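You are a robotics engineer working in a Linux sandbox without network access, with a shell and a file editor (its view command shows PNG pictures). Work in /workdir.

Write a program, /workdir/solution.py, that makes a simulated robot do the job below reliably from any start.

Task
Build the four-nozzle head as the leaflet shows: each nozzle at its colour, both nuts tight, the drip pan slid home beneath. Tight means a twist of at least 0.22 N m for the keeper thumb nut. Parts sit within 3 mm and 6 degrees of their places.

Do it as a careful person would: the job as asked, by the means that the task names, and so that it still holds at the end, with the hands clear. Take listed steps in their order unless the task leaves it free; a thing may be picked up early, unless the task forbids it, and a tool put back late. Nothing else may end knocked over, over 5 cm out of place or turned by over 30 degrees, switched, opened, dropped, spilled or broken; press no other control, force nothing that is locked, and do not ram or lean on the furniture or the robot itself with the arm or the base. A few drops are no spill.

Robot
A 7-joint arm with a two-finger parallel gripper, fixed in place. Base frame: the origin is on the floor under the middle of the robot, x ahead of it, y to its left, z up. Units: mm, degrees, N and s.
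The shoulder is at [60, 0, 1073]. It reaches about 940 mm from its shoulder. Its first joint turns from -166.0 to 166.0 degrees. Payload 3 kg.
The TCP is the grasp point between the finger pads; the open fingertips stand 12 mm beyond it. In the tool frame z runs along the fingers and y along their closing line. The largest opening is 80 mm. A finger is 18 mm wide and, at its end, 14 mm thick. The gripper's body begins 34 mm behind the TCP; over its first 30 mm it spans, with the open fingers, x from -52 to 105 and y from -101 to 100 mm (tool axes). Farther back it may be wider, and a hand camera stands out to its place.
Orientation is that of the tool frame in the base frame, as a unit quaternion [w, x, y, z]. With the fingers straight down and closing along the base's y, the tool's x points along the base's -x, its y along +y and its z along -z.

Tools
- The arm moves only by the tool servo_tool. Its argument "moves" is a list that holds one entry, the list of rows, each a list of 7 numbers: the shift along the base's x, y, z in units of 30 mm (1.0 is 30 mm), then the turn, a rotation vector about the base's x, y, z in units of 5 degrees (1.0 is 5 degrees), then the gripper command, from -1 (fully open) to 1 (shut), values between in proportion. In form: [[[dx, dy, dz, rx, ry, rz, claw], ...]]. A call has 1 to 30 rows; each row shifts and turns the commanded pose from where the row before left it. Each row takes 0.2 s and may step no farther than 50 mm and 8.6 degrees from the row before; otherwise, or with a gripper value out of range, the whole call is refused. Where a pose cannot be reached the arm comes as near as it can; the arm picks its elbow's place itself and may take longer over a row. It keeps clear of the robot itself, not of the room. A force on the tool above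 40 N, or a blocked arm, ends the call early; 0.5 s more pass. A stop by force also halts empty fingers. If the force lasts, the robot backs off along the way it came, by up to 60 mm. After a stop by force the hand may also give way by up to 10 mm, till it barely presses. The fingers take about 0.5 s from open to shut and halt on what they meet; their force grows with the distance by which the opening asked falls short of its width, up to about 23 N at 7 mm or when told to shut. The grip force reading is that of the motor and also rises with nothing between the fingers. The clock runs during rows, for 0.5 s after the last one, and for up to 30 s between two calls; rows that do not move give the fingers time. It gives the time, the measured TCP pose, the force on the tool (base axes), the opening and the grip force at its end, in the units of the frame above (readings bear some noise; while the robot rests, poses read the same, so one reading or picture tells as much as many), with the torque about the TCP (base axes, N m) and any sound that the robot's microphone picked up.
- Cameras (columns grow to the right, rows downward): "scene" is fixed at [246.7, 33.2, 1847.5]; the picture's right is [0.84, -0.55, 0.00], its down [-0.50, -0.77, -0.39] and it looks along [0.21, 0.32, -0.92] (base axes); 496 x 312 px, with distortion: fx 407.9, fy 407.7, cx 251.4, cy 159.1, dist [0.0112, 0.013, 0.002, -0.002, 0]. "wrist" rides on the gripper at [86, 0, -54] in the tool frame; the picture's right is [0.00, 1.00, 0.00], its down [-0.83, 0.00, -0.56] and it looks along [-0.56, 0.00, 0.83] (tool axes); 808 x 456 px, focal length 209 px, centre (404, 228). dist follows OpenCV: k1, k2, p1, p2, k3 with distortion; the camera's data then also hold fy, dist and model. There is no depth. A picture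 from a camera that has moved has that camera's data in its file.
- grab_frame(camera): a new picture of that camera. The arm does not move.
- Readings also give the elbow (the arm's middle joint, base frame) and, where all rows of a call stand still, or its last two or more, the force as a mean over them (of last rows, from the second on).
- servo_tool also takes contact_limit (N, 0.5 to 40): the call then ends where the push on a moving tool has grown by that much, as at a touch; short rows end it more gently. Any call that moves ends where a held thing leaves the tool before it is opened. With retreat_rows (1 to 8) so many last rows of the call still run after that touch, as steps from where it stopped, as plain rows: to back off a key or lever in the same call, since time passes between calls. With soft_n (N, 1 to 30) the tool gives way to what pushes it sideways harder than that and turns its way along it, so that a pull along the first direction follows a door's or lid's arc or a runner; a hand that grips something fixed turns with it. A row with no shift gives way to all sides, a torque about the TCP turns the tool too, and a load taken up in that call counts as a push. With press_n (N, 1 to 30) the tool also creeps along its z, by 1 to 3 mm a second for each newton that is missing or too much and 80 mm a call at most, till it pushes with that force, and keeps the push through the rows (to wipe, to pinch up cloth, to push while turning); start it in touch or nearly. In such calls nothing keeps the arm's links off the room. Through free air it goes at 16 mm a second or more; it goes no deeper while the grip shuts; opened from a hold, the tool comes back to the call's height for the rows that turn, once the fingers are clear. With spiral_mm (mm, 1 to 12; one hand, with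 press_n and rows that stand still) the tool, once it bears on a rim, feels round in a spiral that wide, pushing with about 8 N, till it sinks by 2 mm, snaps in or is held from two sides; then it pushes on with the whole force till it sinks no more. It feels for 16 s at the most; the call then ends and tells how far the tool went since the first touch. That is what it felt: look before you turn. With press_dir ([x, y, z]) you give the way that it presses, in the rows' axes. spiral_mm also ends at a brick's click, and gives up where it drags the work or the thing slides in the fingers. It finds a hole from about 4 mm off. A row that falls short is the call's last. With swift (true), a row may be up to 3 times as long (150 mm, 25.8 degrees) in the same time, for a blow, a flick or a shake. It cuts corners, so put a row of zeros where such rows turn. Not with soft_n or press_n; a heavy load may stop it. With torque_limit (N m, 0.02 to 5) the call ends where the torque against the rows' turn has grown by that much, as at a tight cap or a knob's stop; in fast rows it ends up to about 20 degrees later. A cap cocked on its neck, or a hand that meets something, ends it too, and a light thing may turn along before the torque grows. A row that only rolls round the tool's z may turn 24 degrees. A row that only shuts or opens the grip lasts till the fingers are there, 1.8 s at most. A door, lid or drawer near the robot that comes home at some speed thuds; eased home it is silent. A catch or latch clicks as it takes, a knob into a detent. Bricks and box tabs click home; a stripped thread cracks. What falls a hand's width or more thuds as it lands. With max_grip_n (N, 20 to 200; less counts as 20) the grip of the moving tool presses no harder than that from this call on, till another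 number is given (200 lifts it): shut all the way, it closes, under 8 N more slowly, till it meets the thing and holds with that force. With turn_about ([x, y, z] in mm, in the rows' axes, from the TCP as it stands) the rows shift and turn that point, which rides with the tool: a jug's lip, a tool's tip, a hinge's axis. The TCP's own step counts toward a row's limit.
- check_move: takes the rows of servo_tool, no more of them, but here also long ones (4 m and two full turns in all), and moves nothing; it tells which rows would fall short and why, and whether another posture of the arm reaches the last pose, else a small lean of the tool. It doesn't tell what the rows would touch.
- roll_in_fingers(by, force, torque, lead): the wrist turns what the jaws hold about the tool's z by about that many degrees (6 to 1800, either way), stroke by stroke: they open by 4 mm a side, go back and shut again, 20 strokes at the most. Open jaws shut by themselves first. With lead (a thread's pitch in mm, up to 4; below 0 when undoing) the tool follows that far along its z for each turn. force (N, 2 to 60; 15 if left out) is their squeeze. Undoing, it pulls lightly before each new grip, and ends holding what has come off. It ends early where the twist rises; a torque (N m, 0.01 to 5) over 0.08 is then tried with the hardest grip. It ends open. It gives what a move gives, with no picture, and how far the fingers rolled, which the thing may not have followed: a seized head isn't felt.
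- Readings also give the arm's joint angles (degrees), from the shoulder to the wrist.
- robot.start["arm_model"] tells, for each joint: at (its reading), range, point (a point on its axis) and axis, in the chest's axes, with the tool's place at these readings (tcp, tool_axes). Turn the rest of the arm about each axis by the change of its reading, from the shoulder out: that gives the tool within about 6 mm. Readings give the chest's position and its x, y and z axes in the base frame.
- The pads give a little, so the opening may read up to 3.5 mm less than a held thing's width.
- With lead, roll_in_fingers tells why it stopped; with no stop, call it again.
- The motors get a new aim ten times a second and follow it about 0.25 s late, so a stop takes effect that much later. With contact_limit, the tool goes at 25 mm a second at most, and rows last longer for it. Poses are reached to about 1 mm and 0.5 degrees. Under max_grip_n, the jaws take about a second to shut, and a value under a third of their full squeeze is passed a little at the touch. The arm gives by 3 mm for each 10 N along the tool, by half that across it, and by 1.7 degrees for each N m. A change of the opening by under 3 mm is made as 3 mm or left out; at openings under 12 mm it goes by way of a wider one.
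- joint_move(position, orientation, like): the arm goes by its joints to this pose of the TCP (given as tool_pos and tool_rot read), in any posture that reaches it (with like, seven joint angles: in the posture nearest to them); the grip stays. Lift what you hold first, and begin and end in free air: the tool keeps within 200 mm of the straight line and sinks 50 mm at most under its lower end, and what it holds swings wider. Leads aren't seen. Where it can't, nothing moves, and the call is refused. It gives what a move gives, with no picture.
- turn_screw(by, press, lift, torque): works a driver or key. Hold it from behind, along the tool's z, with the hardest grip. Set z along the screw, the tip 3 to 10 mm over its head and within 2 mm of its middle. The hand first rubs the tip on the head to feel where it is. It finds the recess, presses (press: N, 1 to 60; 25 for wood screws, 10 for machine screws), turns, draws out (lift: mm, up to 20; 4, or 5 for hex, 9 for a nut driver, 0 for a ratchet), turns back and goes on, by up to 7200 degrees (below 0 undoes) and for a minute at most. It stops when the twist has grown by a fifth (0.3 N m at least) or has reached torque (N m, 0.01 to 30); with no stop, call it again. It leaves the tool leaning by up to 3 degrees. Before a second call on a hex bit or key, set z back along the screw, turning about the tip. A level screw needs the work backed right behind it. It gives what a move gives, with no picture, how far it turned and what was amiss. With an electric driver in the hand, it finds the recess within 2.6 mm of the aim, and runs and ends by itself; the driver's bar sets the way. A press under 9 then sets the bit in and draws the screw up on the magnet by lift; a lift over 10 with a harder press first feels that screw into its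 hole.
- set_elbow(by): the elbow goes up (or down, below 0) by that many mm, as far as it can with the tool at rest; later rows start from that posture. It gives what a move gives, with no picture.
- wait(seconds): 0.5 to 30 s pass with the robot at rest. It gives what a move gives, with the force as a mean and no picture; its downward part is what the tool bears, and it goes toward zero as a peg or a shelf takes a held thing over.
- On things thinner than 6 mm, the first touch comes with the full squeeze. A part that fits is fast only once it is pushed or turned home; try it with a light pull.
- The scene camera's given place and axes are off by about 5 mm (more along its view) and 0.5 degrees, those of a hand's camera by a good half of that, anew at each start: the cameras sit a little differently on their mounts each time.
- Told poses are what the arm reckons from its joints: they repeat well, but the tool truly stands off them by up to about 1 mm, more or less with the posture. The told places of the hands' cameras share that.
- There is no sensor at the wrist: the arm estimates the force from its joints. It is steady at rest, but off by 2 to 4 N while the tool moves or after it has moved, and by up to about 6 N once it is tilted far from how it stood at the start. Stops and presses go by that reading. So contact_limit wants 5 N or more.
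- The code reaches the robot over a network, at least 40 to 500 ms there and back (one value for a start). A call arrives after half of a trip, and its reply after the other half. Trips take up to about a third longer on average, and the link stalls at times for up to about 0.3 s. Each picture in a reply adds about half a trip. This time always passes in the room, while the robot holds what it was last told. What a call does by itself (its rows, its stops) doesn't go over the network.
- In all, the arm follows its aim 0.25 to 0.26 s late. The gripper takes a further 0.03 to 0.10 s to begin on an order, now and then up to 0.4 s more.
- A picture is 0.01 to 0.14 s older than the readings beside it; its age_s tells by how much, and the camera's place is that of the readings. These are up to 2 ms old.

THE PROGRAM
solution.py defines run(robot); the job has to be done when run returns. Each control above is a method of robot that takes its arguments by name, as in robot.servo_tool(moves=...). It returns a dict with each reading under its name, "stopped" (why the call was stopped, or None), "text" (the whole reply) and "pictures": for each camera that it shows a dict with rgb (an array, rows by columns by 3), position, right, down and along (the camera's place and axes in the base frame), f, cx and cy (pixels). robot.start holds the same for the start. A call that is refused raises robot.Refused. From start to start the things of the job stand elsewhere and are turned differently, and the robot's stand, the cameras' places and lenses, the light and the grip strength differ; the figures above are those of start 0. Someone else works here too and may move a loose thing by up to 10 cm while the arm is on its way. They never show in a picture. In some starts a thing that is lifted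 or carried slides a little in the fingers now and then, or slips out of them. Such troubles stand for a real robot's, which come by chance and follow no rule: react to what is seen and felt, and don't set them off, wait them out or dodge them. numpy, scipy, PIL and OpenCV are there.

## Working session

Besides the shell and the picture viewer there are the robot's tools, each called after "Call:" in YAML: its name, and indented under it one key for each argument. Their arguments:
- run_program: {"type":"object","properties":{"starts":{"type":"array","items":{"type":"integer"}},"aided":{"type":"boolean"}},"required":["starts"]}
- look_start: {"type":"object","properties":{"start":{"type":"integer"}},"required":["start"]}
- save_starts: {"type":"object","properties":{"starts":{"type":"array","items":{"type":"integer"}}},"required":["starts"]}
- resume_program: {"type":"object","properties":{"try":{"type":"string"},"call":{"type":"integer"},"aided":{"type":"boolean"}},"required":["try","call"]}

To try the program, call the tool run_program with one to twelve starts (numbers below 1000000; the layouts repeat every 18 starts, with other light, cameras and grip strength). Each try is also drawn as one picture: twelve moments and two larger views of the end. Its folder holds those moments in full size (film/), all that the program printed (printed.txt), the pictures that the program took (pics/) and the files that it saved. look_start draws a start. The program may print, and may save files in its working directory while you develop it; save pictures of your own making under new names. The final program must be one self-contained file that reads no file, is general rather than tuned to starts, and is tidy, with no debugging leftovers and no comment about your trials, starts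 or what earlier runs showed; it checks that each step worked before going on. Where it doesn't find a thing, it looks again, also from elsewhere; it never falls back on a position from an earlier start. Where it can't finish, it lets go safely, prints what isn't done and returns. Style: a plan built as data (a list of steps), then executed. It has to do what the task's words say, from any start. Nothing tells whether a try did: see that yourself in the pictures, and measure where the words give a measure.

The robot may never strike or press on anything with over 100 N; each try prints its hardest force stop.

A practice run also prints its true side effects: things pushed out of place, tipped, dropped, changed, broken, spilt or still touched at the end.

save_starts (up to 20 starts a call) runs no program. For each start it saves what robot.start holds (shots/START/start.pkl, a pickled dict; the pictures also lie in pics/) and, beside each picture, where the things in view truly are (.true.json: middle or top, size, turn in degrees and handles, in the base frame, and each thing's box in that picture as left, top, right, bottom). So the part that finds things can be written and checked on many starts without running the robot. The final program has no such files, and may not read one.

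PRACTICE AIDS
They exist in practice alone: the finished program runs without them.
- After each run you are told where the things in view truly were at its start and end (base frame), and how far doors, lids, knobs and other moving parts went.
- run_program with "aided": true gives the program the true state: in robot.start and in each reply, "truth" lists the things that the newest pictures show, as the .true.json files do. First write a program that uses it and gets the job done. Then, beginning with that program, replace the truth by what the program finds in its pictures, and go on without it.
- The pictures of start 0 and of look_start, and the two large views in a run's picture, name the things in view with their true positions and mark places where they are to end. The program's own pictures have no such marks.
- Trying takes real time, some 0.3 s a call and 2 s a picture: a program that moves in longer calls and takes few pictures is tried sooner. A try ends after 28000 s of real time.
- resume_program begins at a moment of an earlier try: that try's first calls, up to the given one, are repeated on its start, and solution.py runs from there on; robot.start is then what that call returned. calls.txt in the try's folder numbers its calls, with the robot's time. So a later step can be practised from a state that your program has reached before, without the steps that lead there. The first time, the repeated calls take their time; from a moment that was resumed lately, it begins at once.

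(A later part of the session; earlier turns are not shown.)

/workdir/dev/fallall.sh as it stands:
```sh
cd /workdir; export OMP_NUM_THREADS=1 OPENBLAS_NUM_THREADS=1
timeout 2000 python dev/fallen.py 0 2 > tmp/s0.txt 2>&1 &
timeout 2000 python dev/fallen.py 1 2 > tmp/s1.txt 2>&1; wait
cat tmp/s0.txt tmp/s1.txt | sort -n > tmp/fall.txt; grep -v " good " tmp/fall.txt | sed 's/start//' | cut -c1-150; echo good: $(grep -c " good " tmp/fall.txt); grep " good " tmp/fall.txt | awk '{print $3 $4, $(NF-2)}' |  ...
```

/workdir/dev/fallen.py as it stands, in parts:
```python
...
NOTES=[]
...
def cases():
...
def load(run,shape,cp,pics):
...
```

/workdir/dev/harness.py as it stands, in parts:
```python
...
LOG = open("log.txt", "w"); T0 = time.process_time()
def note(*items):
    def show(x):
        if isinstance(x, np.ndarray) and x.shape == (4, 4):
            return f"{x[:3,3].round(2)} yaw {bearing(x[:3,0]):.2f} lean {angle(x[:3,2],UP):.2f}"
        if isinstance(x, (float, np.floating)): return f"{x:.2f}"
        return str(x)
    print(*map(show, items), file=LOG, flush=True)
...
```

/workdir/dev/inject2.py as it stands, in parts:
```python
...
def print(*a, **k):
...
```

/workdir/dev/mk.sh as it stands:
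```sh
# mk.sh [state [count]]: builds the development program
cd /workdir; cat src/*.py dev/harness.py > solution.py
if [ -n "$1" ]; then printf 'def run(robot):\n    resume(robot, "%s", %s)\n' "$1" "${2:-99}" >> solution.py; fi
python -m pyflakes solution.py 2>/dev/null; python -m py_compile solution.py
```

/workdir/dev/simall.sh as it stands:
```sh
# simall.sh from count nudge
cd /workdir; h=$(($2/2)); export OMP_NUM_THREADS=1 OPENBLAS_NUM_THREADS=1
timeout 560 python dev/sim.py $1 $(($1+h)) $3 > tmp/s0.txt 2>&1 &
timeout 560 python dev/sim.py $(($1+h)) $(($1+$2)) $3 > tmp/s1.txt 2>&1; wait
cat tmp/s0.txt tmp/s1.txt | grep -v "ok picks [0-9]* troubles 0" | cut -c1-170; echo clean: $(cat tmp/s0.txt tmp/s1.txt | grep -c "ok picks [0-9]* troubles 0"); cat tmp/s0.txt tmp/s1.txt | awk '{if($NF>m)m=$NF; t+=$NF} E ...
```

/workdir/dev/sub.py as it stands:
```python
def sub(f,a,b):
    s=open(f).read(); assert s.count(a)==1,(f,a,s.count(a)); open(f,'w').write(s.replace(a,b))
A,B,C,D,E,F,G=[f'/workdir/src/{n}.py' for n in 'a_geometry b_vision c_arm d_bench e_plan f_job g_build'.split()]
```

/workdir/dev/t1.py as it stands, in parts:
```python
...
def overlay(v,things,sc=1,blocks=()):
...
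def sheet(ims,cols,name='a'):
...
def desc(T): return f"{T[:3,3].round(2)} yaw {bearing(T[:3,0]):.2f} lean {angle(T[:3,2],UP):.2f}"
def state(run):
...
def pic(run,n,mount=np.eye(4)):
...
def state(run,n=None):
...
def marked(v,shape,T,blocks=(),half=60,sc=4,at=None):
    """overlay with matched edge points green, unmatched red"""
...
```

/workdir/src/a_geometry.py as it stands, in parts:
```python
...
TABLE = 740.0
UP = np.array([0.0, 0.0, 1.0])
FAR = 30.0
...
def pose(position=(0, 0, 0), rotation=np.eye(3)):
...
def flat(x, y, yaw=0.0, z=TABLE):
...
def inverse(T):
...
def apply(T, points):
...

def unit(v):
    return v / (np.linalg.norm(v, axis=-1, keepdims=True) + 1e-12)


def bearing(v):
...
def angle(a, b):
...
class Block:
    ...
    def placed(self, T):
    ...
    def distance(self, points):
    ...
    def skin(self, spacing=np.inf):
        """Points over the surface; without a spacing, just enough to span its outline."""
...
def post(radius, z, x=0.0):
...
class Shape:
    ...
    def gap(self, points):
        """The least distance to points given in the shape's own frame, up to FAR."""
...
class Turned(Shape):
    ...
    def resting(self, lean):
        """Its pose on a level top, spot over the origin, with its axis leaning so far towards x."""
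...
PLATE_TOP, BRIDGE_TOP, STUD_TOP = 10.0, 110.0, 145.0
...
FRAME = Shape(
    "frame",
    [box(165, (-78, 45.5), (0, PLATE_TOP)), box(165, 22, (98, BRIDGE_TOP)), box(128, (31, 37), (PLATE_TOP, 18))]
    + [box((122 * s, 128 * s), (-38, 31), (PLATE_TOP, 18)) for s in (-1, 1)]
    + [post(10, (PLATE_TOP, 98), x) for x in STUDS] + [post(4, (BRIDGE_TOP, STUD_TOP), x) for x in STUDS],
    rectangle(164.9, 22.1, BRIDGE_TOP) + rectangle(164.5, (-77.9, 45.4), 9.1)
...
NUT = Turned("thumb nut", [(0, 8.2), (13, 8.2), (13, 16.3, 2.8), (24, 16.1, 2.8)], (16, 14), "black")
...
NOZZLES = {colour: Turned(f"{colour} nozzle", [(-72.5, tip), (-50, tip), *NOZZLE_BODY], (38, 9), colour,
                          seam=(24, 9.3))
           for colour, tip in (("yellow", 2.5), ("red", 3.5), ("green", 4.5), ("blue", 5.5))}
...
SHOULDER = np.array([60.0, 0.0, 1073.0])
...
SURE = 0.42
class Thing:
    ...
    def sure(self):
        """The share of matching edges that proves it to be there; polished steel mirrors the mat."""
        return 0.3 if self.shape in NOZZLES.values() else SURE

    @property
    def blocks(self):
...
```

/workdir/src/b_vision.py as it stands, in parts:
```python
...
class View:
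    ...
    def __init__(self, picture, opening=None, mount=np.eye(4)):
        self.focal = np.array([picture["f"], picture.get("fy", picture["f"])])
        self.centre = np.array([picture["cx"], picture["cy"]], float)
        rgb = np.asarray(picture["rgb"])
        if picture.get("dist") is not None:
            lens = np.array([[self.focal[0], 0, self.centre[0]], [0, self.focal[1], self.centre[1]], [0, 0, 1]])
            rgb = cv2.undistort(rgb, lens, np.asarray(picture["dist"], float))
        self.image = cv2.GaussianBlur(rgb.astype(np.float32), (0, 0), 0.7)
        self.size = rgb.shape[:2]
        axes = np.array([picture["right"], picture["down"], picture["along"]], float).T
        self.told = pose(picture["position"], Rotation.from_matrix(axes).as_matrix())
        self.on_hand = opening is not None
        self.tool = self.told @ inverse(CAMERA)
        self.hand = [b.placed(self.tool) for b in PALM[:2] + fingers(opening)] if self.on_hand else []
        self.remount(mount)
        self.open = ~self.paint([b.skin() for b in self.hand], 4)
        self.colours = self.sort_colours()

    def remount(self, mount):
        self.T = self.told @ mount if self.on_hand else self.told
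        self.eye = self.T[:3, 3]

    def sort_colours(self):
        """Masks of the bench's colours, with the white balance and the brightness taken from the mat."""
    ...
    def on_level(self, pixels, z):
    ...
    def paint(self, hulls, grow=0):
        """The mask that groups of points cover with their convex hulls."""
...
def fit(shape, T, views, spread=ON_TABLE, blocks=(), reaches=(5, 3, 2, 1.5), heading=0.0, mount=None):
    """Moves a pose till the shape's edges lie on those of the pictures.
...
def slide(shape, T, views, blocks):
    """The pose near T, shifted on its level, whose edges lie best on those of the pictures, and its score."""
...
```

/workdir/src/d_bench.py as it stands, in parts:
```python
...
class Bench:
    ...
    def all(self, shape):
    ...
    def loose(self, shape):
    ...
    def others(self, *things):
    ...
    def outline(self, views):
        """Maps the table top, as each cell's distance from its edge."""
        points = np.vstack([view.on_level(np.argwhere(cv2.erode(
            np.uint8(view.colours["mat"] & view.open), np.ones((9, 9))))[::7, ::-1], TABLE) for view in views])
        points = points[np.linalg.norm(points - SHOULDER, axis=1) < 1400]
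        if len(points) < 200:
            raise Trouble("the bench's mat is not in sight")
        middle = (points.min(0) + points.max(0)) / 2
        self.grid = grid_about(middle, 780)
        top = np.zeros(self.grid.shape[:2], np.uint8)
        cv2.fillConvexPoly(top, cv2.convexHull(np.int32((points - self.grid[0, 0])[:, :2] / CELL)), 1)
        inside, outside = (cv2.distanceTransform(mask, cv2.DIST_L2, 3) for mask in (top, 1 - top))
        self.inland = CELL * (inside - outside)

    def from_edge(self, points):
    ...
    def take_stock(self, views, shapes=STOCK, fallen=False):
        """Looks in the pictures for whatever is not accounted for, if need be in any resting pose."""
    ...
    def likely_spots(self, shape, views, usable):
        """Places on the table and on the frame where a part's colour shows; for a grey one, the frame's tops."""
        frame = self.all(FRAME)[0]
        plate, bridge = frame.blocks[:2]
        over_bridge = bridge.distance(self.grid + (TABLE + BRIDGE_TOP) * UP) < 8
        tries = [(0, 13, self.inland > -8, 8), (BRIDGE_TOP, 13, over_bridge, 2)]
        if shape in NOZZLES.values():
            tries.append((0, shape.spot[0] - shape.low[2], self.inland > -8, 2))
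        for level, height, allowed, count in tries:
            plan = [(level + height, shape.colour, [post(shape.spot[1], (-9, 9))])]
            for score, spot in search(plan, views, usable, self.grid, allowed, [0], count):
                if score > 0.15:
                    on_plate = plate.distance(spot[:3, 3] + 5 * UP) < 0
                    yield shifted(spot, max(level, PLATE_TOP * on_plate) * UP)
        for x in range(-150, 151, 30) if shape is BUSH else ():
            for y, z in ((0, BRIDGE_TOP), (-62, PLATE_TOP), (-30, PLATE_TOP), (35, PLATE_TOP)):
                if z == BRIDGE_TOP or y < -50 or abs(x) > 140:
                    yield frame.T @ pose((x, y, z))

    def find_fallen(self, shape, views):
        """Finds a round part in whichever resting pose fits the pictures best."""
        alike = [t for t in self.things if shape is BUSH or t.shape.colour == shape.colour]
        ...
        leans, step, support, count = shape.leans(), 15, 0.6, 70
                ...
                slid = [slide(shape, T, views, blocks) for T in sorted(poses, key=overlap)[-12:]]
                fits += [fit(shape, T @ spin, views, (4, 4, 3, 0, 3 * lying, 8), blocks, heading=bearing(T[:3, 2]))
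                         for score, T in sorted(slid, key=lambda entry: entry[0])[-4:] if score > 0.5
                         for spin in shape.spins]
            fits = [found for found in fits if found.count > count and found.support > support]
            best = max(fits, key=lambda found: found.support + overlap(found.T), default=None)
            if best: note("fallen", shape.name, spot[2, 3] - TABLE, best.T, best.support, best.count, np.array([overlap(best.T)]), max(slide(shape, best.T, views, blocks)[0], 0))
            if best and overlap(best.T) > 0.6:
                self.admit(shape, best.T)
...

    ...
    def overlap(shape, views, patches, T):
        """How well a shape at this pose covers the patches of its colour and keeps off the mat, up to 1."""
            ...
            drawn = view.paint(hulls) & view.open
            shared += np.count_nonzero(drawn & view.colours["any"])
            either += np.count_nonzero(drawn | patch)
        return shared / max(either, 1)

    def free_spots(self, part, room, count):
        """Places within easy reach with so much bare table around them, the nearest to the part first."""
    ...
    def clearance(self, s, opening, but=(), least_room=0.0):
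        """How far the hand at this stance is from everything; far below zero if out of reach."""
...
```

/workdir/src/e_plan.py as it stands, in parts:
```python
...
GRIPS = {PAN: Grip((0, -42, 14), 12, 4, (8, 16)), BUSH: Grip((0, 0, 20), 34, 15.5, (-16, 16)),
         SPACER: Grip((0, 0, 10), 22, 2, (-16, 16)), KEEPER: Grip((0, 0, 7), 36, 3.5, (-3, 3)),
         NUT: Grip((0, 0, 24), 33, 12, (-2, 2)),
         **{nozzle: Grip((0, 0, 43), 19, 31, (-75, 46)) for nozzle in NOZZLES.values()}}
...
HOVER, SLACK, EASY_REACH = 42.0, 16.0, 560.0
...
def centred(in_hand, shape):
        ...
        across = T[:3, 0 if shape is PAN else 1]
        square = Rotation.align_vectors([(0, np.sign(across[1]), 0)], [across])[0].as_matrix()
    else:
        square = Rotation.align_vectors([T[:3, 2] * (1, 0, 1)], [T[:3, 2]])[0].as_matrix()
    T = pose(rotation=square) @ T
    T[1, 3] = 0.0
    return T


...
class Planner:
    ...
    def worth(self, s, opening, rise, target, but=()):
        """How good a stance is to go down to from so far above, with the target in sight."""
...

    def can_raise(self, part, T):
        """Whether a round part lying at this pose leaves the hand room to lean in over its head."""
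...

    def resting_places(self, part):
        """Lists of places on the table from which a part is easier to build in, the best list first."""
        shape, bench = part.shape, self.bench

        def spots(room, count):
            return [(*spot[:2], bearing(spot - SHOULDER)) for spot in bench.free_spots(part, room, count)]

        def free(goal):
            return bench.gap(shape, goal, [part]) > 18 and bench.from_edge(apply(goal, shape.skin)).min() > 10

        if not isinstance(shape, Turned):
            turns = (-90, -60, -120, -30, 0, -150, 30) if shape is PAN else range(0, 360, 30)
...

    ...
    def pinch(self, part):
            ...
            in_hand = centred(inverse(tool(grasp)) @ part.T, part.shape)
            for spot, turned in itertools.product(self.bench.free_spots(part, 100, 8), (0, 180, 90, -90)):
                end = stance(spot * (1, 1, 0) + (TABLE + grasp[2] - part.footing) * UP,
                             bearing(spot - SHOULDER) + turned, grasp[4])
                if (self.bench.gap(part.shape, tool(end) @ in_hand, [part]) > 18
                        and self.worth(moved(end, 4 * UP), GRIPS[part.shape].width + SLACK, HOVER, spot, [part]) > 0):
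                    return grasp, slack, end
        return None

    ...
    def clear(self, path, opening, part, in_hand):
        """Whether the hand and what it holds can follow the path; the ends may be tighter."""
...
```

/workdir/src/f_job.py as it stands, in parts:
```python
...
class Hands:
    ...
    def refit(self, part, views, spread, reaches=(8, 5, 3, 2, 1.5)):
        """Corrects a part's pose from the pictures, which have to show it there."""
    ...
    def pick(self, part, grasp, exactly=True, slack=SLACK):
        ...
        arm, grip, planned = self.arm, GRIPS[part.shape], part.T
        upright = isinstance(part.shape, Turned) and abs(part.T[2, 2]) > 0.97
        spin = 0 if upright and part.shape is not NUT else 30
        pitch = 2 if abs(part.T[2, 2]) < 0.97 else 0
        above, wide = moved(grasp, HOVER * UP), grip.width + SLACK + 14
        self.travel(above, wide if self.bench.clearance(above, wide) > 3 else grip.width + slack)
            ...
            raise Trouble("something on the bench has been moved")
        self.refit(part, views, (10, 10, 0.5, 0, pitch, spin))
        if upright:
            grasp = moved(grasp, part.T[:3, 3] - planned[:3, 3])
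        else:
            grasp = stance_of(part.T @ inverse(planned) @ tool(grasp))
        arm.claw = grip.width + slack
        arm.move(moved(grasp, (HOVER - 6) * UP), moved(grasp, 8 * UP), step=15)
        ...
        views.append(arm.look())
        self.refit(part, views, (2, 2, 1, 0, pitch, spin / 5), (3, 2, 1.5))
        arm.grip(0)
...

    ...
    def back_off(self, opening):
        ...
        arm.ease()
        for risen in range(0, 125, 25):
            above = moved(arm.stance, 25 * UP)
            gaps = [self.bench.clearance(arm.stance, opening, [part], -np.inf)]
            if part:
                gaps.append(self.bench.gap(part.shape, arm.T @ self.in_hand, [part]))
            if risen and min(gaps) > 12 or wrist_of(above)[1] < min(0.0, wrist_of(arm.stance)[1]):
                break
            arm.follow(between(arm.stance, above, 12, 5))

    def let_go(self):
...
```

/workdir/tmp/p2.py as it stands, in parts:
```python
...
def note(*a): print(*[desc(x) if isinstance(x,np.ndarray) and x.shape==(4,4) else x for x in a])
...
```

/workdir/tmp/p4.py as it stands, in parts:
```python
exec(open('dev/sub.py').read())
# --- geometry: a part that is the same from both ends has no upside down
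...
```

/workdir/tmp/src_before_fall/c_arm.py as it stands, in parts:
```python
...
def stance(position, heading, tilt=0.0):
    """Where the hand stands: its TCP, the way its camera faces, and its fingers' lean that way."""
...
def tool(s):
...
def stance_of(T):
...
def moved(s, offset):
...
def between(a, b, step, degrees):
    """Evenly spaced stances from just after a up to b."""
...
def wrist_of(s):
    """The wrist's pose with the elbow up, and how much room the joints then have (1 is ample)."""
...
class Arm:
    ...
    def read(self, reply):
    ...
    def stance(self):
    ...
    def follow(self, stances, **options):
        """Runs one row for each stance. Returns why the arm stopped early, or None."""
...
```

```bash
cd /workdir && cat > tmp/e1.py <<'EOF'
exec(open('dev/sub.py').read())
sub(B,'''        self.colours = self.sort_colours()
''','''        self.colours = self.sort_colours()
        self.mat = cv2.erode(np.uint8(self.colours["mat"] & self.open), np.ones((9, 9)))
        self.table = np.zeros(self.size, np.uint8)
        if self.mat.any():
            cv2.fillConvexPoly(self.table, cv2.convexHull(cv2.findNonZero(self.mat)), 1)
''')
sub(D,'''        points = np.vstack([view.on_level(np.argwhere(cv2.erode(
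            np.uint8(view.colours["mat"] & view.open), np.ones((9, 9))))[::7, ::-1], TABLE) for view in views])
''','''        points = np.vstack([view.on_level(np.argwhere(view.mat)[::7, ::-1], TABLE) for view in views])
''')
sub(D,'''            shared += np.count_nonzero(drawn & view.colours["any"])
            either += np.count_nonzero(drawn | patch)
''','''            shared += np.count_nonzero(drawn & view.colours["any"] & (view.table | patch))
            either += np.count_nonzero(drawn | patch & view.table)
''')
sub(D,'''        over_bridge = bridge.distance(self.grid + (TABLE + BRIDGE_TOP) * UP) < 8
        tries = [(0, 13, self.inland > -8, 8), (BRIDGE_TOP, 13, over_bridge, 2)]
        if shape in NOZZLES.values():
            tries.append((0, shape.spot[0] - shape.low[2], self.inland > -8, 2))
''','''        over_bridge = bridge.distance(self.grid + (TABLE + BRIDGE_TOP) * UP) < 8
        in_reach = (self.inland > -8) & (np.linalg.norm((self.grid - SHOULDER)[..., :2], axis=-1) < 960)
        tries = [(0, 13, in_reach, 8), (BRIDGE_TOP, 13, over_bridge, 2)]
        if shape in NOZZLES.values():
            tries.append((0, shape.spot[0] - shape.low[2], in_reach, 2))
''')
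sub(D,'''            fits = [found for found in fits if found.count > count and found.support > support]
''','''            holed = self.all(FRAME) if spot[2, 3] > TABLE + BRIDGE_TOP - 5 else ()
            fits = [found for found in fits if found.count > count and found.support > support
                    and self.gap(shape, found.T, holed) > -4]
''')
sub(D,'''            if best: note("fallen", shape.name, spot[2, 3] - TABLE, best.T, best.support, best.count, np.array([overlap(best.T)]), max(slide(shape, best.T, views, blocks)[0], 0))
''','''            note(*(("fallen", shape.name, spot[2, 3] - TABLE, best.T, best.support, best.count, np.array([overlap(best.T)]), max(slide(shape, best.T, views, blocks)[0], 0)) if best else ("#",)))
''')
sub(E,'''            for spot, turned in itertools.product(self.bench.free_spots(part, 100, 8), (0, 180, 90, -90)):
                end = stance(spot * (1, 1, 0) + (TABLE + grasp[2] - part.footing) * UP,
                             bearing(spot - SHOULDER) + turned, grasp[4])
                if (self.bench.gap(part.shape, tool(end) @ in_hand, [part]) > 18
                        and self.worth(moved(end, 4 * UP), GRIPS[part.shape].width + SLACK, HOVER, spot, [part]) > 0):
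                    return grasp, slack, end
''','''            opening, middle = GRIPS[part.shape].width + SLACK, apply(in_hand, part.shape.middle)
            for spot, turned in itertools.product(self.bench.free_spots(part, 100, 8), (0, 180, 90, -90)):
                end = stance(spot + (grasp[2] - part.footing + TABLE - spot[2]) * UP,
                             bearing(spot - SHOULDER) + turned, grasp[4])
                end = moved(end, (spot - apply(tool(end), middle)) * (1, 1, 0))
                if (self.free(part, tool(end) @ in_hand)
                        and self.worth(moved(end, 4 * UP), opening, HOVER, spot, [part]) > 0):
                    return grasp, slack, end
''')
sub(E,'''        def free(goal):
            return bench.gap(shape, goal, [part]) > 18 and bench.from_edge(apply(goal, shape.skin)).min() > 10

''','')
sub(E,'''        shape, bench = part.shape, self.bench

        def spots(room, count):
            return [(*spot[:2], bearing(spot - SHOULDER)) for spot in bench.free_spots(part, room, count)]
''','''        shape, free = part.shape, functools.partial(self.free, part)

        def spots(room, count):
            return [(*spot[:2], bearing(spot - SHOULDER)) for spot in self.bench.free_spots(part, room, count)]
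''')
sub(E,'''    def can_raise(self, part, T):''','''    def free(self, part, T):
        """Whether a part at this pose would lie clear of the other things and of the table's edge."""
        inland = self.bench.from_edge(apply(T, part.shape.skin)).min()
        return inland > (50 if isinstance(part.shape, Turned) else 20) and self.bench.gap(part.shape, T, [part]) > 18

    def can_raise(self, part, T):''')
EOF
python tmp/e1.py; sed -i 's/^def note(\*items):/def note(*items):\n    if items[0] is "#": return/; s/items\[0\] is "#"/isinstance(items[0], str) and items[0] == "#"/' dev/harness.py; grep -n -A2 "^def note" dev/harness.py; python tmp/p2.py | grep fallen;  awk '/STEP screw thumb nut 2/,/RESULT/' runs/028_start12/log.txt | grep -v -E "^advance|^  #[0-9]+ [0-9]+r" | sed 's/  */ /g' | cut -c1-150 | sed -n 5,40p
```

```text
7:def note(*items):
8-    if isinstance(items[0], str) and items[0] == "#": return
9-    def show(x):
fallen red nozzle 0.0 [437.86 193.39 753.33] yaw 26.80 lean 95.54 0.7177033492822966 627 [0.83] 0.8977482400579244
fallen red nozzle 0.0 [437.69 192.8  752.49] yaw 27.07 lean 96.48 0.7406296851574213 667 [0.84] 0.9272589809384164
refit thumb nut [721.55 29.94 739.89] yaw -15.14 lean 0.00 0.80 54 by [ 0.22 0.78 -0.09]
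 #471 picture wrist
refit thumb nut [721.66 29.91 740.16] yaw -14.85 lean 0.00 0.68 116 by [ 0.11 -0.03 0.27]
gripped 33.00 [ 0.54 -0.07 24.22] [-0.63 -0.24 -0.38]
INJECT thumb nut at [337. -16. 61.] row 1 of 14
TROUBLE test drop
 #479 picture wrist
 #481 picture wrist
 #483 picture wrist
fallen thumb nut 0.00 [667.03 130.11 764.47] yaw -166.60 lean 180.00 0.95 163 [0.86] 0.92
carry thumb nut True -inf None None
carry thumb nut False -inf None None
carry thumb nut False -inf None None
carry thumb nut False 13.17 [665.94 128.43 767.44 57.1 34. ] 72.92
 #485 picture wrist
refit thumb nut [667.13 130.23 764.27] yaw -168.36 lean 180.00 0.66 67 by [ 0.1 0.12 -0.19]
 #488 picture wrist
refit thumb nut [667.49 130.54 764.11] yaw -168.98 lean 180.00 0.59 139 by [ 0.36 0.31 -0.16]
gripped 16.90 [ 0.53 -0.11 3.21] [-0.17 -0.65 1.53]
 #492 picture wrist
hold [-0.95 0.11 6.09] [0.53 0. 3.21] 0.92 0.76 0.76 55 slide 3.03
 #501 picture wrist
 #503 picture wrist
 #505 picture wrist
fallen thumb nut 0.00 [657.02 154.72 756.81] yaw 71.43 lean 90.70 0.81 210 [0.82] 0.93
carry thumb nut True -inf None None
carry thumb nut False -inf None None
carry thumb nut False 13.32 [649.59 131.61 757.04 72.17 28. ] 57.92
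 #507 picture wrist
refit thumb nut [655.48 156.25 756.84] yaw 75.78 lean 90.79 0.40 50 by [-1.54 1.52 0.04]
TROUBLE the thumb nut is not where it was
 #512 picture wrist
 #514 picture wrist
 #516 picture wrist
fallen thumb nut 0.00 [656.72 154.92 756.68] yaw 74.40 lean 91.05 0.80 210 [0.83] 0.93
carry thumb nut True -inf None None
```

```bash
cd /workdir && cat > tmp/p4.py <<'EOF'
exec(open('dev/t1.py').read())
def note(*a): print(*[desc(x) if isinstance(x,np.ndarray) and x.shape==(4,4) else x for x in a])
run='028_start12'
b,m=state(run,470); b.things=[t for t in b.things if not (t.shape is NUT and t.loose)]
b.find_fallen(NUT,[pic(run,n,m) for n in (501,503,505)])
nut=b.loose(NUT)[0]; v=pic(run,507,m); ims=[marked(v,NUT,nut.T,half=30,sc=6)]
for spread in ((10,10,.5,0,2,30),(10,10,.5,20,2,30),(10,10,1.5,20,4,30)):
    f=fit(NUT,nut.T,[v],spread,b.blocks(nut),(8,5,3,2,1.5),bearing(nut.T[:3,2])); print(desc(f.T),f.support,f.count); ims.append(marked(v,NUT,f.T,half=30,sc=6))
for spin in range(0,72,12):
    f=fit(NUT,nut.T@flat(0,0,spin,0),[v],(10,10,1,20,2,30),b.blocks(nut),(8,5,3,2,1.5),bearing(nut.T[:3,2])); print(spin,desc(f.T),f.support,f.count)
print([t for t in v.truth if 'nut' in t['name']])
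sheet(ims,4)
EOF
python tmp/p4.py
```

```text
fallen thumb nut 0.0 [657.02 154.72 756.81] yaw 71.43 lean 90.70 0.8142857142857143 210 [0.82] 0.928541768391927
[655.48 156.25 756.84] yaw 75.78 lean 90.79 0.4 50
[655.31 156.28 756.91] yaw -9.74 lean 90.14 0.5882352941176471 51
[655.17 154.96 757.68] yaw -12.44 lean 89.98 0.8571428571428571 49
0 [655.2  155.25 757.54] yaw -11.72 lean 90.04 0.8367346938775511 49
12 [657.47 154.56 757.67] yaw -18.38 lean 90.44 0.84 50
24 [657.48 154.56 757.65] yaw -18.92 lean 90.34 0.84 50
36 [656.37 155.4  757.  ] yaw -14.50 lean 90.40 0.5918367346938775 49
48 [658.16 155.85 756.8 ] yaw -16.95 lean 90.79 0.26 50
60 [655.24 155.2  757.27] yaw -12.48 lean 89.07 0.8571428571428571 49
[{'name': 'keeper thumb nut', 'centre': [293.0, 499.0, 887.0], 'size': [34.0, 34.0, 24.0], 'yaw': -134.0, 'tilt': 0, 'foot_top_z': [875.0, 899.0]}, {'name': 'keeper thumb nut', 'centre': [653.0, 143.0, 757.0], 'size': [34.0, 34.0, 24.0], 'yaw': -16.0, 'tilt': 90, 'foot_top_z': [734.0, 780.0]}]
```

View /workdir/tmp/a.png

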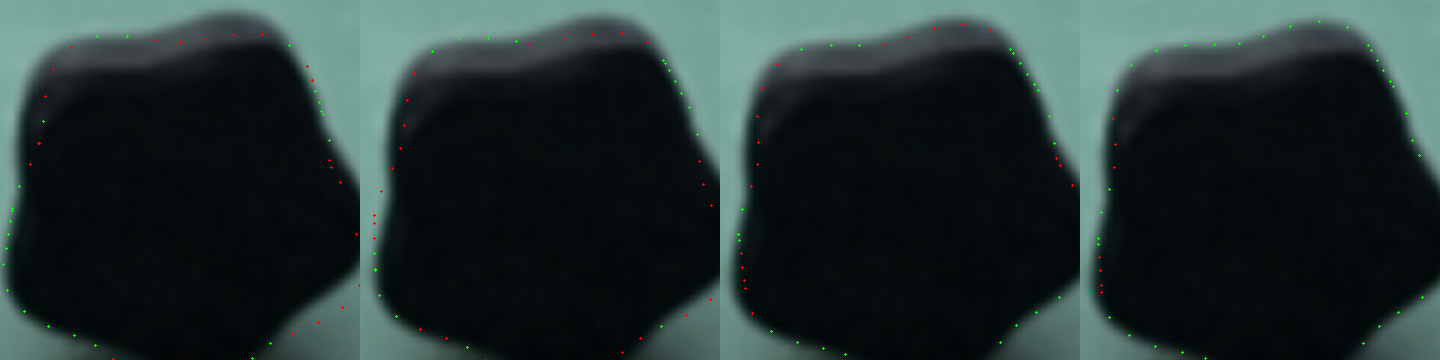

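```bash
cd /workdir && cat > tmp/e2.py <<'EOF'
exec(open('dev/sub.py').read())
sub(F,'''        upright = isinstance(part.shape, Turned) and abs(part.T[2, 2]) > 0.97
        spin = 0 if upright and part.shape is not NUT else 30
        pitch = 2 if abs(part.T[2, 2]) < 0.97 else 0
''','''        is_round, lying = isinstance(part.shape, Turned), abs(part.T[2, 2]) < 0.97
        spin = 0 if is_round and not lying and part.shape is not NUT else 30
        roll, pitch = 20 * (lying and part.shape is NUT), 3 * lying
''')
sub(F,'''        self.refit(part, views, (10, 10, 0.5, 0, pitch, spin))
        if upright:
            grasp = moved(grasp, part.T[:3, 3] - planned[:3, 3])
        else:
            grasp = stance_of(part.T @ inverse(planned) @ tool(grasp))
''','''        self.refit(part, views, (10, 10, 0.5 + lying, roll, pitch, spin))
        if is_round:
            planned = pose(planned[:3, 3], rotation_onto(part.T[:3, 2], planned[:3, 2]) @ part.T[:3, :3])
        grasp = stance_of(part.T @ inverse(planned) @ tool(grasp))
''')
sub(F,'''(2, 2, 1, 0, pitch, spin / 5)''','''(2, 2, 1, roll / 2, pitch, spin / 5)''')
sub(A,'''def unit(v):''','''def rotation_onto(a, b):
    """The least rotation that turns the direction a onto b."""
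    return Rotation.align_vectors([b], [a])[0].as_matrix()


def unit(v):''')
sub(E,'''        square = Rotation.align_vectors([(0, np.sign(across[1]), 0)], [across])[0].as_matrix()
    else:
        square = Rotation.align_vectors([T[:3, 2] * (1, 0, 1)], [T[:3, 2]])[0].as_matrix()
''','''        square = rotation_onto(across, (0, np.sign(across[1]), 0))
    else:
        square = rotation_onto(T[:3, 2], T[:3, 2] * (1, 0, 1))
''')
sub(A,'''        """The share of matching edges that proves it to be there; polished steel mirrors the mat."""
        return 0.3 if self.shape in NOZZLES.values() else SURE
''','''        """The share of matching edges that proves it to be there; less for polished steel and fallen parts."""
        return 0.3 if self.shape in NOZZLES.values() or abs(self.T[2, 2]) < 0.97 else SURE
''')
sub(D,'''                fits += [fit(shape, T @ spin, views, (4, 4, 3, 0, 3 * lying, 8), blocks, heading=bearing(T[:3, 2]))
''','''                spread = (4, 4, 3, 10 * (lying and shape is NUT), 3 * lying, 8)
                fits += [fit(shape, T @ spin, views, spread, blocks, heading=bearing(T[:3, 2]))
''')
sub(F,'''        for risen in range(0, 125, 25):
            above = moved(arm.stance, 25 * UP)
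            gaps = [self.bench.clearance(arm.stance, opening, [part], -np.inf)]
            if part:
                gaps.append(self.bench.gap(part.shape, arm.T @ self.in_hand, [part]))
            if risen and min(gaps) > 12 or wrist_of(above)[1] < min(0.0, wrist_of(arm.stance)[1]):
                break
            arm.follow(between(arm.stance, above, 12, 5))
''','''        for risen in range(0, 125, 25):
            above = moved(arm.stance, 25 * UP)
            here, there = (self.bench.clearance(s, opening, [part], -np.inf) for s in (arm.stance, above))
            held = self.bench.gap(part.shape, arm.T @ self.in_hand, [part]) if part else FAR
            barred = there < min(0.0, here) - 2 or wrist_of(above)[1] < min(0.0, wrist_of(arm.stance)[1])
            if risen and min(here, held) > 12 or barred or arm.follow(between(arm.stance, above, 12, 5)):
                break
''')
EOF
python tmp/e2.py; python - <<'EOF'
import numpy as np
from scipy.spatial.transform import Rotation
import scipy; print(scipy.__version__)
print(Rotation.align_vectors([(0,0,1.)],[(0,0,1.)])[0].as_matrix(), Rotation.align_vectors([(0,0,-1.)],[(1e-9,0,-1.)])[0].as_rotvec())
EOF
sh dev/simall.sh -16 16 0
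```

```text
1.16.1
[[1. 0. 0.]
 [0. 1. 0.]
 [0. 0. 1.]] [0.e+00 1.e-09 0.e+00]
clean: 16
cpu max 25 mean 17.75
```

```bash
cd /workdir && cp tmp/fall.txt tmp/fall_old.txt; grep -c " good " tmp/fall_old.txt; sh dev/fallall.sh
```

```text
54
2 0 guide bush r0 none None cpu 24
3 0 guide bush r1 none None z0/s0.77/n111/o0.98/c0.87 cpu 24
5 0 yellow nozzle r0 MISS ([-102, 492, 17], 95) cpu 16
11 0 spacer r1 MISS ([-105, 9, 120], 0) z0/s0.91/n152/o1.00/c0.91 cpu 2
15 0 thumb nut r0 MISS ([391, -3, 14], 0) z0/s0.87/n113/o0.89/c0.88 cpu 11
21 11 yellow nozzle r0 none None cpu 23
22 11 yellow nozzle r1 none None cpu 30
30 3 guide bush r0 none None cpu 23
31 3 guide bush r0 MISS ([23, 8, 29], 68) cpu 24
32 3 guide bush r1 MISS ([23, 8, 29], 68) z0/s0.81/n137/o1.00/c0.90 cpu 31
38 3 blue nozzle r0 WRONG 2mm 6deg ([-18, 183, 14], 90) z0/s0.46/n442/o0.87/c0.87 cpu 5
40 3 spacer r0 MISS ([-106, -45, 18], 0) cpu 1
46 5 guide bush r0 MISS ([-250, 67, 21], 90) cpu 24
47 5 guide bush r1 MISS ([-250, 67, 21], 90) cpu 19
51 5 yellow nozzle r1 MISS ([-72, -240, 15], 95) cpu 22
52 5 blue nozzle r0 MISS ([-214, 111, 14], 90) cpu 31
55 5 keeper bar r0 WRONG 999mm 0deg None cpu 1
56 5 thumb nut r0 WRONG 999mm 0deg None z0/s0.99/n170/o0.82/c0.92 cpu 3
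57 5 thumb nut r0 WRONG 999mm 0deg None z0/s0.86/n166/o0.83/c0.92 cpu 3
58 7 guide bush r0 none None cpu 25
59 7 guide bush r1 none None cpu 32
69 7 red nozzle r1 MISS ([-166, -97, 16], 95) cpu 22
71 7 spacer r1 MISS ([-73, -11, 119], 0) z0/s0.92/n122/o1.00/c0.89 cpu 3
73 7 thumb nut r0 MISS ([209, 24, 15], 62) cpu 9
good: 51
greennozzle z0/s0.51/n520/o0.89/c0.79 rednozzle z0/s0.54/n585/o0.89/c0.85 greennozzle z0/s0.55/n509/o0.88/c0.78 greennozzle z0/s0.56/n383/o0.65/c0.72 rednozzle z0/s0.56/n417/o0.84/c0.88 rednozzle z0/s0.57/n621/o0.90/c0.84 yellownozzle z0/s0.59/n605/o0.96/c0.85 rednozzle z0/s0.62/n619/o0.97/c0.91 greennozzle z0/s0.62/n622/o0.83/c0.86 greennozzle z0/s0.62/n624/o0.92/c0.87 guidebush z110/s0.64/n168/o0.97/c0.78 yellownozzle z0/s0.64/n439/o0.95/c0.88 rednozzle z0/s0.64/n469/o0.90/c0.90 rednozzle z0/s0.64/n539/o0.88/c0.87 bluenozzle z0/s0.64/n626/o0.95/c0.90 bluenozzle z0/s0.67/n362/o0.87/c0.86 guidebush z0/s0.69/n194/o0.94/c0.91 yellownozzle z0/s0.69/n449/o0.64/c0.93 spacerr0 z110/s0.70/n202/o1.00/c0.93 thumbnut z0/s0.70/n210/o0.72/c0.92 guidebush z0/s0.71/n194/o0.93/c0.90 guidebush z0/s0.71/n200/o0.94/c0.89 guidebush z0/s0.72/n129/o0.95/c0.89 guidebush z0/s0.73/n167/o0.96/c0.90 
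```

```bash
cd /workdir; diff <(cut -d' ' -f1-8 tmp/fall_old.txt | grep -v " good " | cut -d'(' -f1) <(cut -d' ' -f1-8 tmp/fall.txt | grep -v " good " | cut -d'(' -f1); for k in 11 15 38 40 46 52 71 73; do grep "^$k " tmp/fall_old.txt | cut -c1-120; done
```

```text
2,3c2,3
< 3 start0 guide bush r1 none None z0/s0.77/n111/o0.68/c0.87
< 5 start0 yellow nozzle r0 WRONG 83mm 7deg
---
> 3 start0 guide bush r1 none None z0/s0.77/n111/o0.98/c0.87
> 5 start0 yellow nozzle r0 MISS 
4a5
> 15 start0 thumb nut r0 MISS 
10c11
< 38 start3 blue nozzle r0 MISS 
---
> 38 start3 blue nozzle r0 WRONG 2mm 6deg
14c15,16
< 52 start5 blue nozzle r0 WRONG 2mm 6deg
---
> 51 start5 yellow nozzle r1 MISS 
> 52 start5 blue nozzle r0 MISS 
21a24
> 73 start7 thumb nut r0 MISS 
11 start0 spacer r1 MISS ([-105, 9, 120], 0) z0/s0.91/n152/o1.00/c0.91 cpu 2
15 start0 thumb nut r0 good ([391, -3, 14], 0) z0/s0.71/n106/o0.89/c0.87 cpu 2
38 start3 blue nozzle r0 MISS ([-18, 183, 14], 90) cpu 20
40 start3 spacer r0 MISS ([-106, -45, 18], 0) cpu 1
46 start5 guide bush r0 MISS ([-250, 67, 21], 90) cpu 21
52 start5 blue nozzle r0 WRONG 2mm 6deg ([-214, 111, 14], 90) z0/s0.63/n174/o0.99/c0.89 cpu 4
71 start7 spacer r1 MISS ([-73, -11, 119], 0) z0/s0.92/n122/o1.00/c0.89 cpu 2
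73 start7 thumb nut r0 good ([209, 24, 15], 62) z0/s0.74/n93/o0.86/c0.84 cpu 3
```

```bash
cd /workdir && cat > tmp/p5.py <<'EOF'
import sys; sys.argv=['x','0','1']
src=open('dev/fallen.py').read().split("if __name__")[0]; exec(src)
C=list(cases())
for k in (15,73,51,52):
    run,shape,cp,pics,rnd=C[k]; b,views,tr=load(run,shape,cp,pics); NOTES.clear()
    gap=b.gap; log=[]
    def spy(sh,T,but=()):
        g=gap(sh,T,but)
        if g<-4: log.append((round(g,1),T[:3,3].round(),round(angle(T[:3,2],UP)),[ (t.shape.name,t.T[:3,3].round()) for t in b.things if gap(sh,T,b.others(t))<-4]))
        return g
    b.gap=spy; n0=len(b.things)
    b.take_stock(views,[shape],fallen=True)
    print(k,shape.name,tr[0]['centre'],tr[0]['tilt'],'got',[desc(t.T) for t in b.things[n0:]])
    for l in log[:3]: print('   ',l)
    for n in NOTES:
        if n[0]=='fallen': print('   ',desc(n[3]),n[4:])
EOF
python tmp/p5.py | cut -c1-200
```

```text
15 thumb nut [740.0, 187.0, 752.0] 0 got []
    (np.float64(-4.7), array([739., 186., 738.]), 0, [('spacer', array([743., 192., 740.]))])
    [751.05 276.73 762.46] yaw 178.29 lean 180.00 (0.8672566371681416, 113, array([0.89]), np.float64(0.8828125))
73 thumb nut [684.0, -159.0, 754.0] 62 got []
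    (np.float64(-6.1), array([ 685., -147.,  748.]), 58, [('guide bush', array([ 684., -153.,  764.]))])
    (np.float64(-7.2), array([ 686., -147.,  747.]), 59, [('guide bush', array([ 684., -153.,  764.]))])
    (np.float64(-6.7), array([ 684., -148.,  748.]), 59, [('guide bush', array([ 684., -153.,  764.]))])
51 yellow nozzle [176.0, 277.0, 755.0] 95 got []
52 blue nozzle [324.0, 626.0, 754.0] 90 got []
```

```bash
cd /workdir && cat > tmp/e3.py <<'EOF'
exec(open('dev/sub.py').read())
sub(D,'''            holed = self.all(FRAME) if spot[2, 3] > TABLE + BRIDGE_TOP - 5 else ()
''','''            on_bridge = spot[2, 3] > TABLE + BRIDGE_TOP - 5
            yielding = [thing for thing in self.things if thing.loose or on_bridge and thing.shape is FRAME]
''')
sub(D,'''self.gap(shape, found.T, holed) > -4]''','''self.gap(shape, found.T, yielding) > -4]''')
EOF
python tmp/e3.py; cat > tmp/p6.py <<'EOF'
import sys; sys.argv=['x','0','1']
src=open('dev/fallen.py').read().split("if __name__")[0]; exec(src)
C=list(cases())
run,shape,cp,pics,rnd=C[51]; b,views,tr=load(run,shape,cp,pics)
usable=[v.open for v in views]; blocks=b.blocks()
spot=next(b.likely_spots(shape,views,usable)); print(spot[:3,3],tr[0])
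near = post(2.5 * shape.spot[1] + 10, (0, 30)).placed(spot).skin()
patches = [view.paint([near]) & view.colours[shape.colour] & ok for view, ok in zip(views, usable)]
overlap=functools.partial(b.overlap, shape, views, patches)
poses=[spot @ flat(0, 0, yaw, 0) @ shape.resting(96) for yaw in range(0,360,3)]
o=np.array([overlap(T) for T in poses]); print(o)
ims=[]
for v in views:
    im=overlay(v,[]); im[v.table==0]//=2; ims.append(im[::-1,::-1])
sheet(ims[:2],2)
EOF
python tmp/p6.py
```

```text
[229.11 302.41 740.  ] {'name': 'yellow trial nozzle', 'centre': [176.0, 277.0, 755.0], 'size': [28.0, 28.0, 128.0], 'yaw': -66.0, 'tilt': 95, 'foot_top_z': [730.0, 780.0]}
[0.44 0.45 0.46 0.47 0.49 0.5  0.51 0.52 0.53 0.52 0.51 0.5  0.49 0.48 0.47 0.45 0.44 0.42 0.4  0.38 0.37 0.35 0.34 0.33 0.31 0.3  0.29 0.28 0.27 0.26 0.26 0.25 0.25
 0.24 0.24 0.24 0.24 0.23 0.23 0.23 0.23 0.23 0.23 0.23 0.22 0.23 0.22 0.22 0.22 0.22 0.23 0.23 0.23 0.24 0.24 0.26 0.29 0.32 0.35 0.37 0.39 0.42 0.44 0.46 0.48 0.5
 0.51 0.52 0.54 0.53 0.53 0.55 0.57 0.58 0.59 0.6  0.61 0.62 0.63 0.64 0.65 0.66 0.67 0.68 0.68 0.69 0.69 0.7  0.71 0.72 0.72 0.72 0.73 0.72 0.69 0.66 0.64 0.61 0.55
 0.48 0.41 0.38 0.36 0.35 0.35 0.34 0.34 0.34 0.34 0.35 0.35 0.36 0.37 0.38 0.39 0.4  0.4  0.41 0.42 0.43]
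```

View /workdir/tmp/a.png

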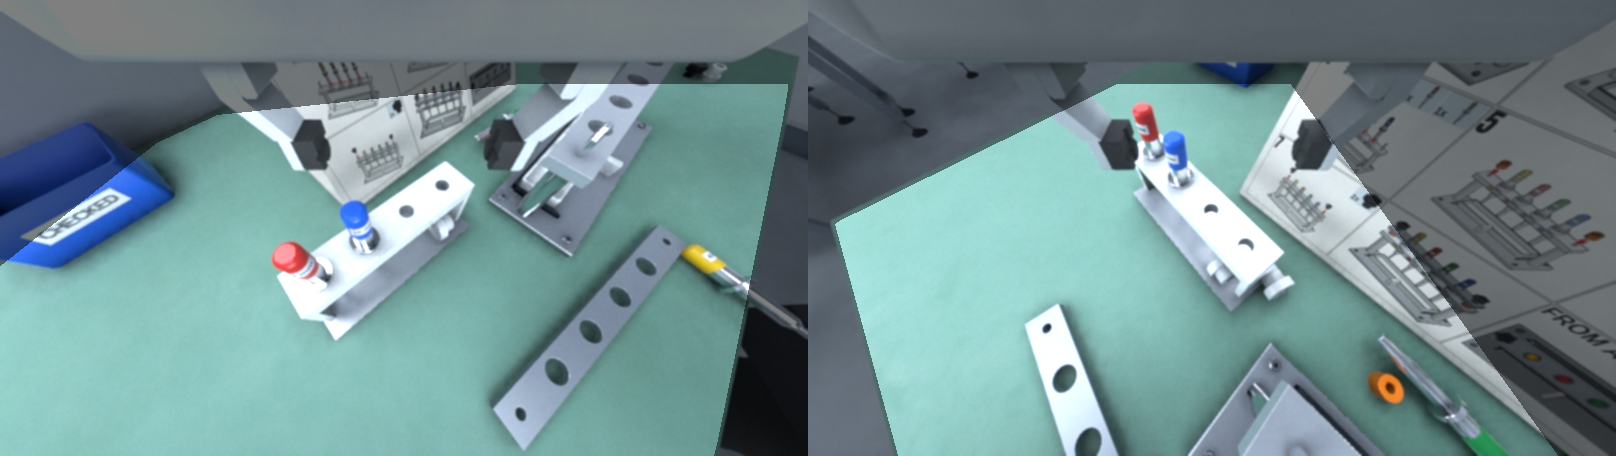

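```bash
cd /workdir && cat > tmp/e4.py <<'EOF'
exec(open('dev/sub.py').read())
sub(D,'''            shared += np.count_nonzero(drawn & view.colours["any"] & (view.table | patch))
            either += np.count_nonzero(drawn | patch & view.table)
''','''            shared += np.where(view.table | patch, view.colours["any"], 0.6)[drawn].sum()
            either += np.count_nonzero(drawn | patch & view.table)
''')
sub(D,'''            shared += np.where(view.table | patch, view.colours["any"], 0.6)[drawn].sum()
''','''            shared += np.where((view.table | patch)[drawn], view.colours["any"][drawn], 0.6).sum()
''')
EOF
python tmp/e4.py; python tmp/p2.py | grep fallen; python tmp/p5.py | cut -c1-150 | grep got; sh dev/mk.sh; cp -r src tmp/src_029
```

```text
fallen red nozzle 0.0 [437.86 193.39 753.33] yaw 26.80 lean 95.54 0.7177033492822966 627 [0.86] 0.8977482400579244
fallen red nozzle 0.0 [437.72 192.83 752.42] yaw 29.55 lean 95.51 0.7442922374429224 657 [0.88] 0.9247579801650274
15 thumb nut [740.0, 187.0, 752.0] 0 got []
73 thumb nut [684.0, -159.0, 754.0] 62 got []
51 yellow nozzle [176.0, 277.0, 755.0] 95 got ['[183.54 280.61 754.28] yaw -152.75 lean 95.47']
52 blue nozzle [324.0, 626.0, 754.0] 90 got []
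```

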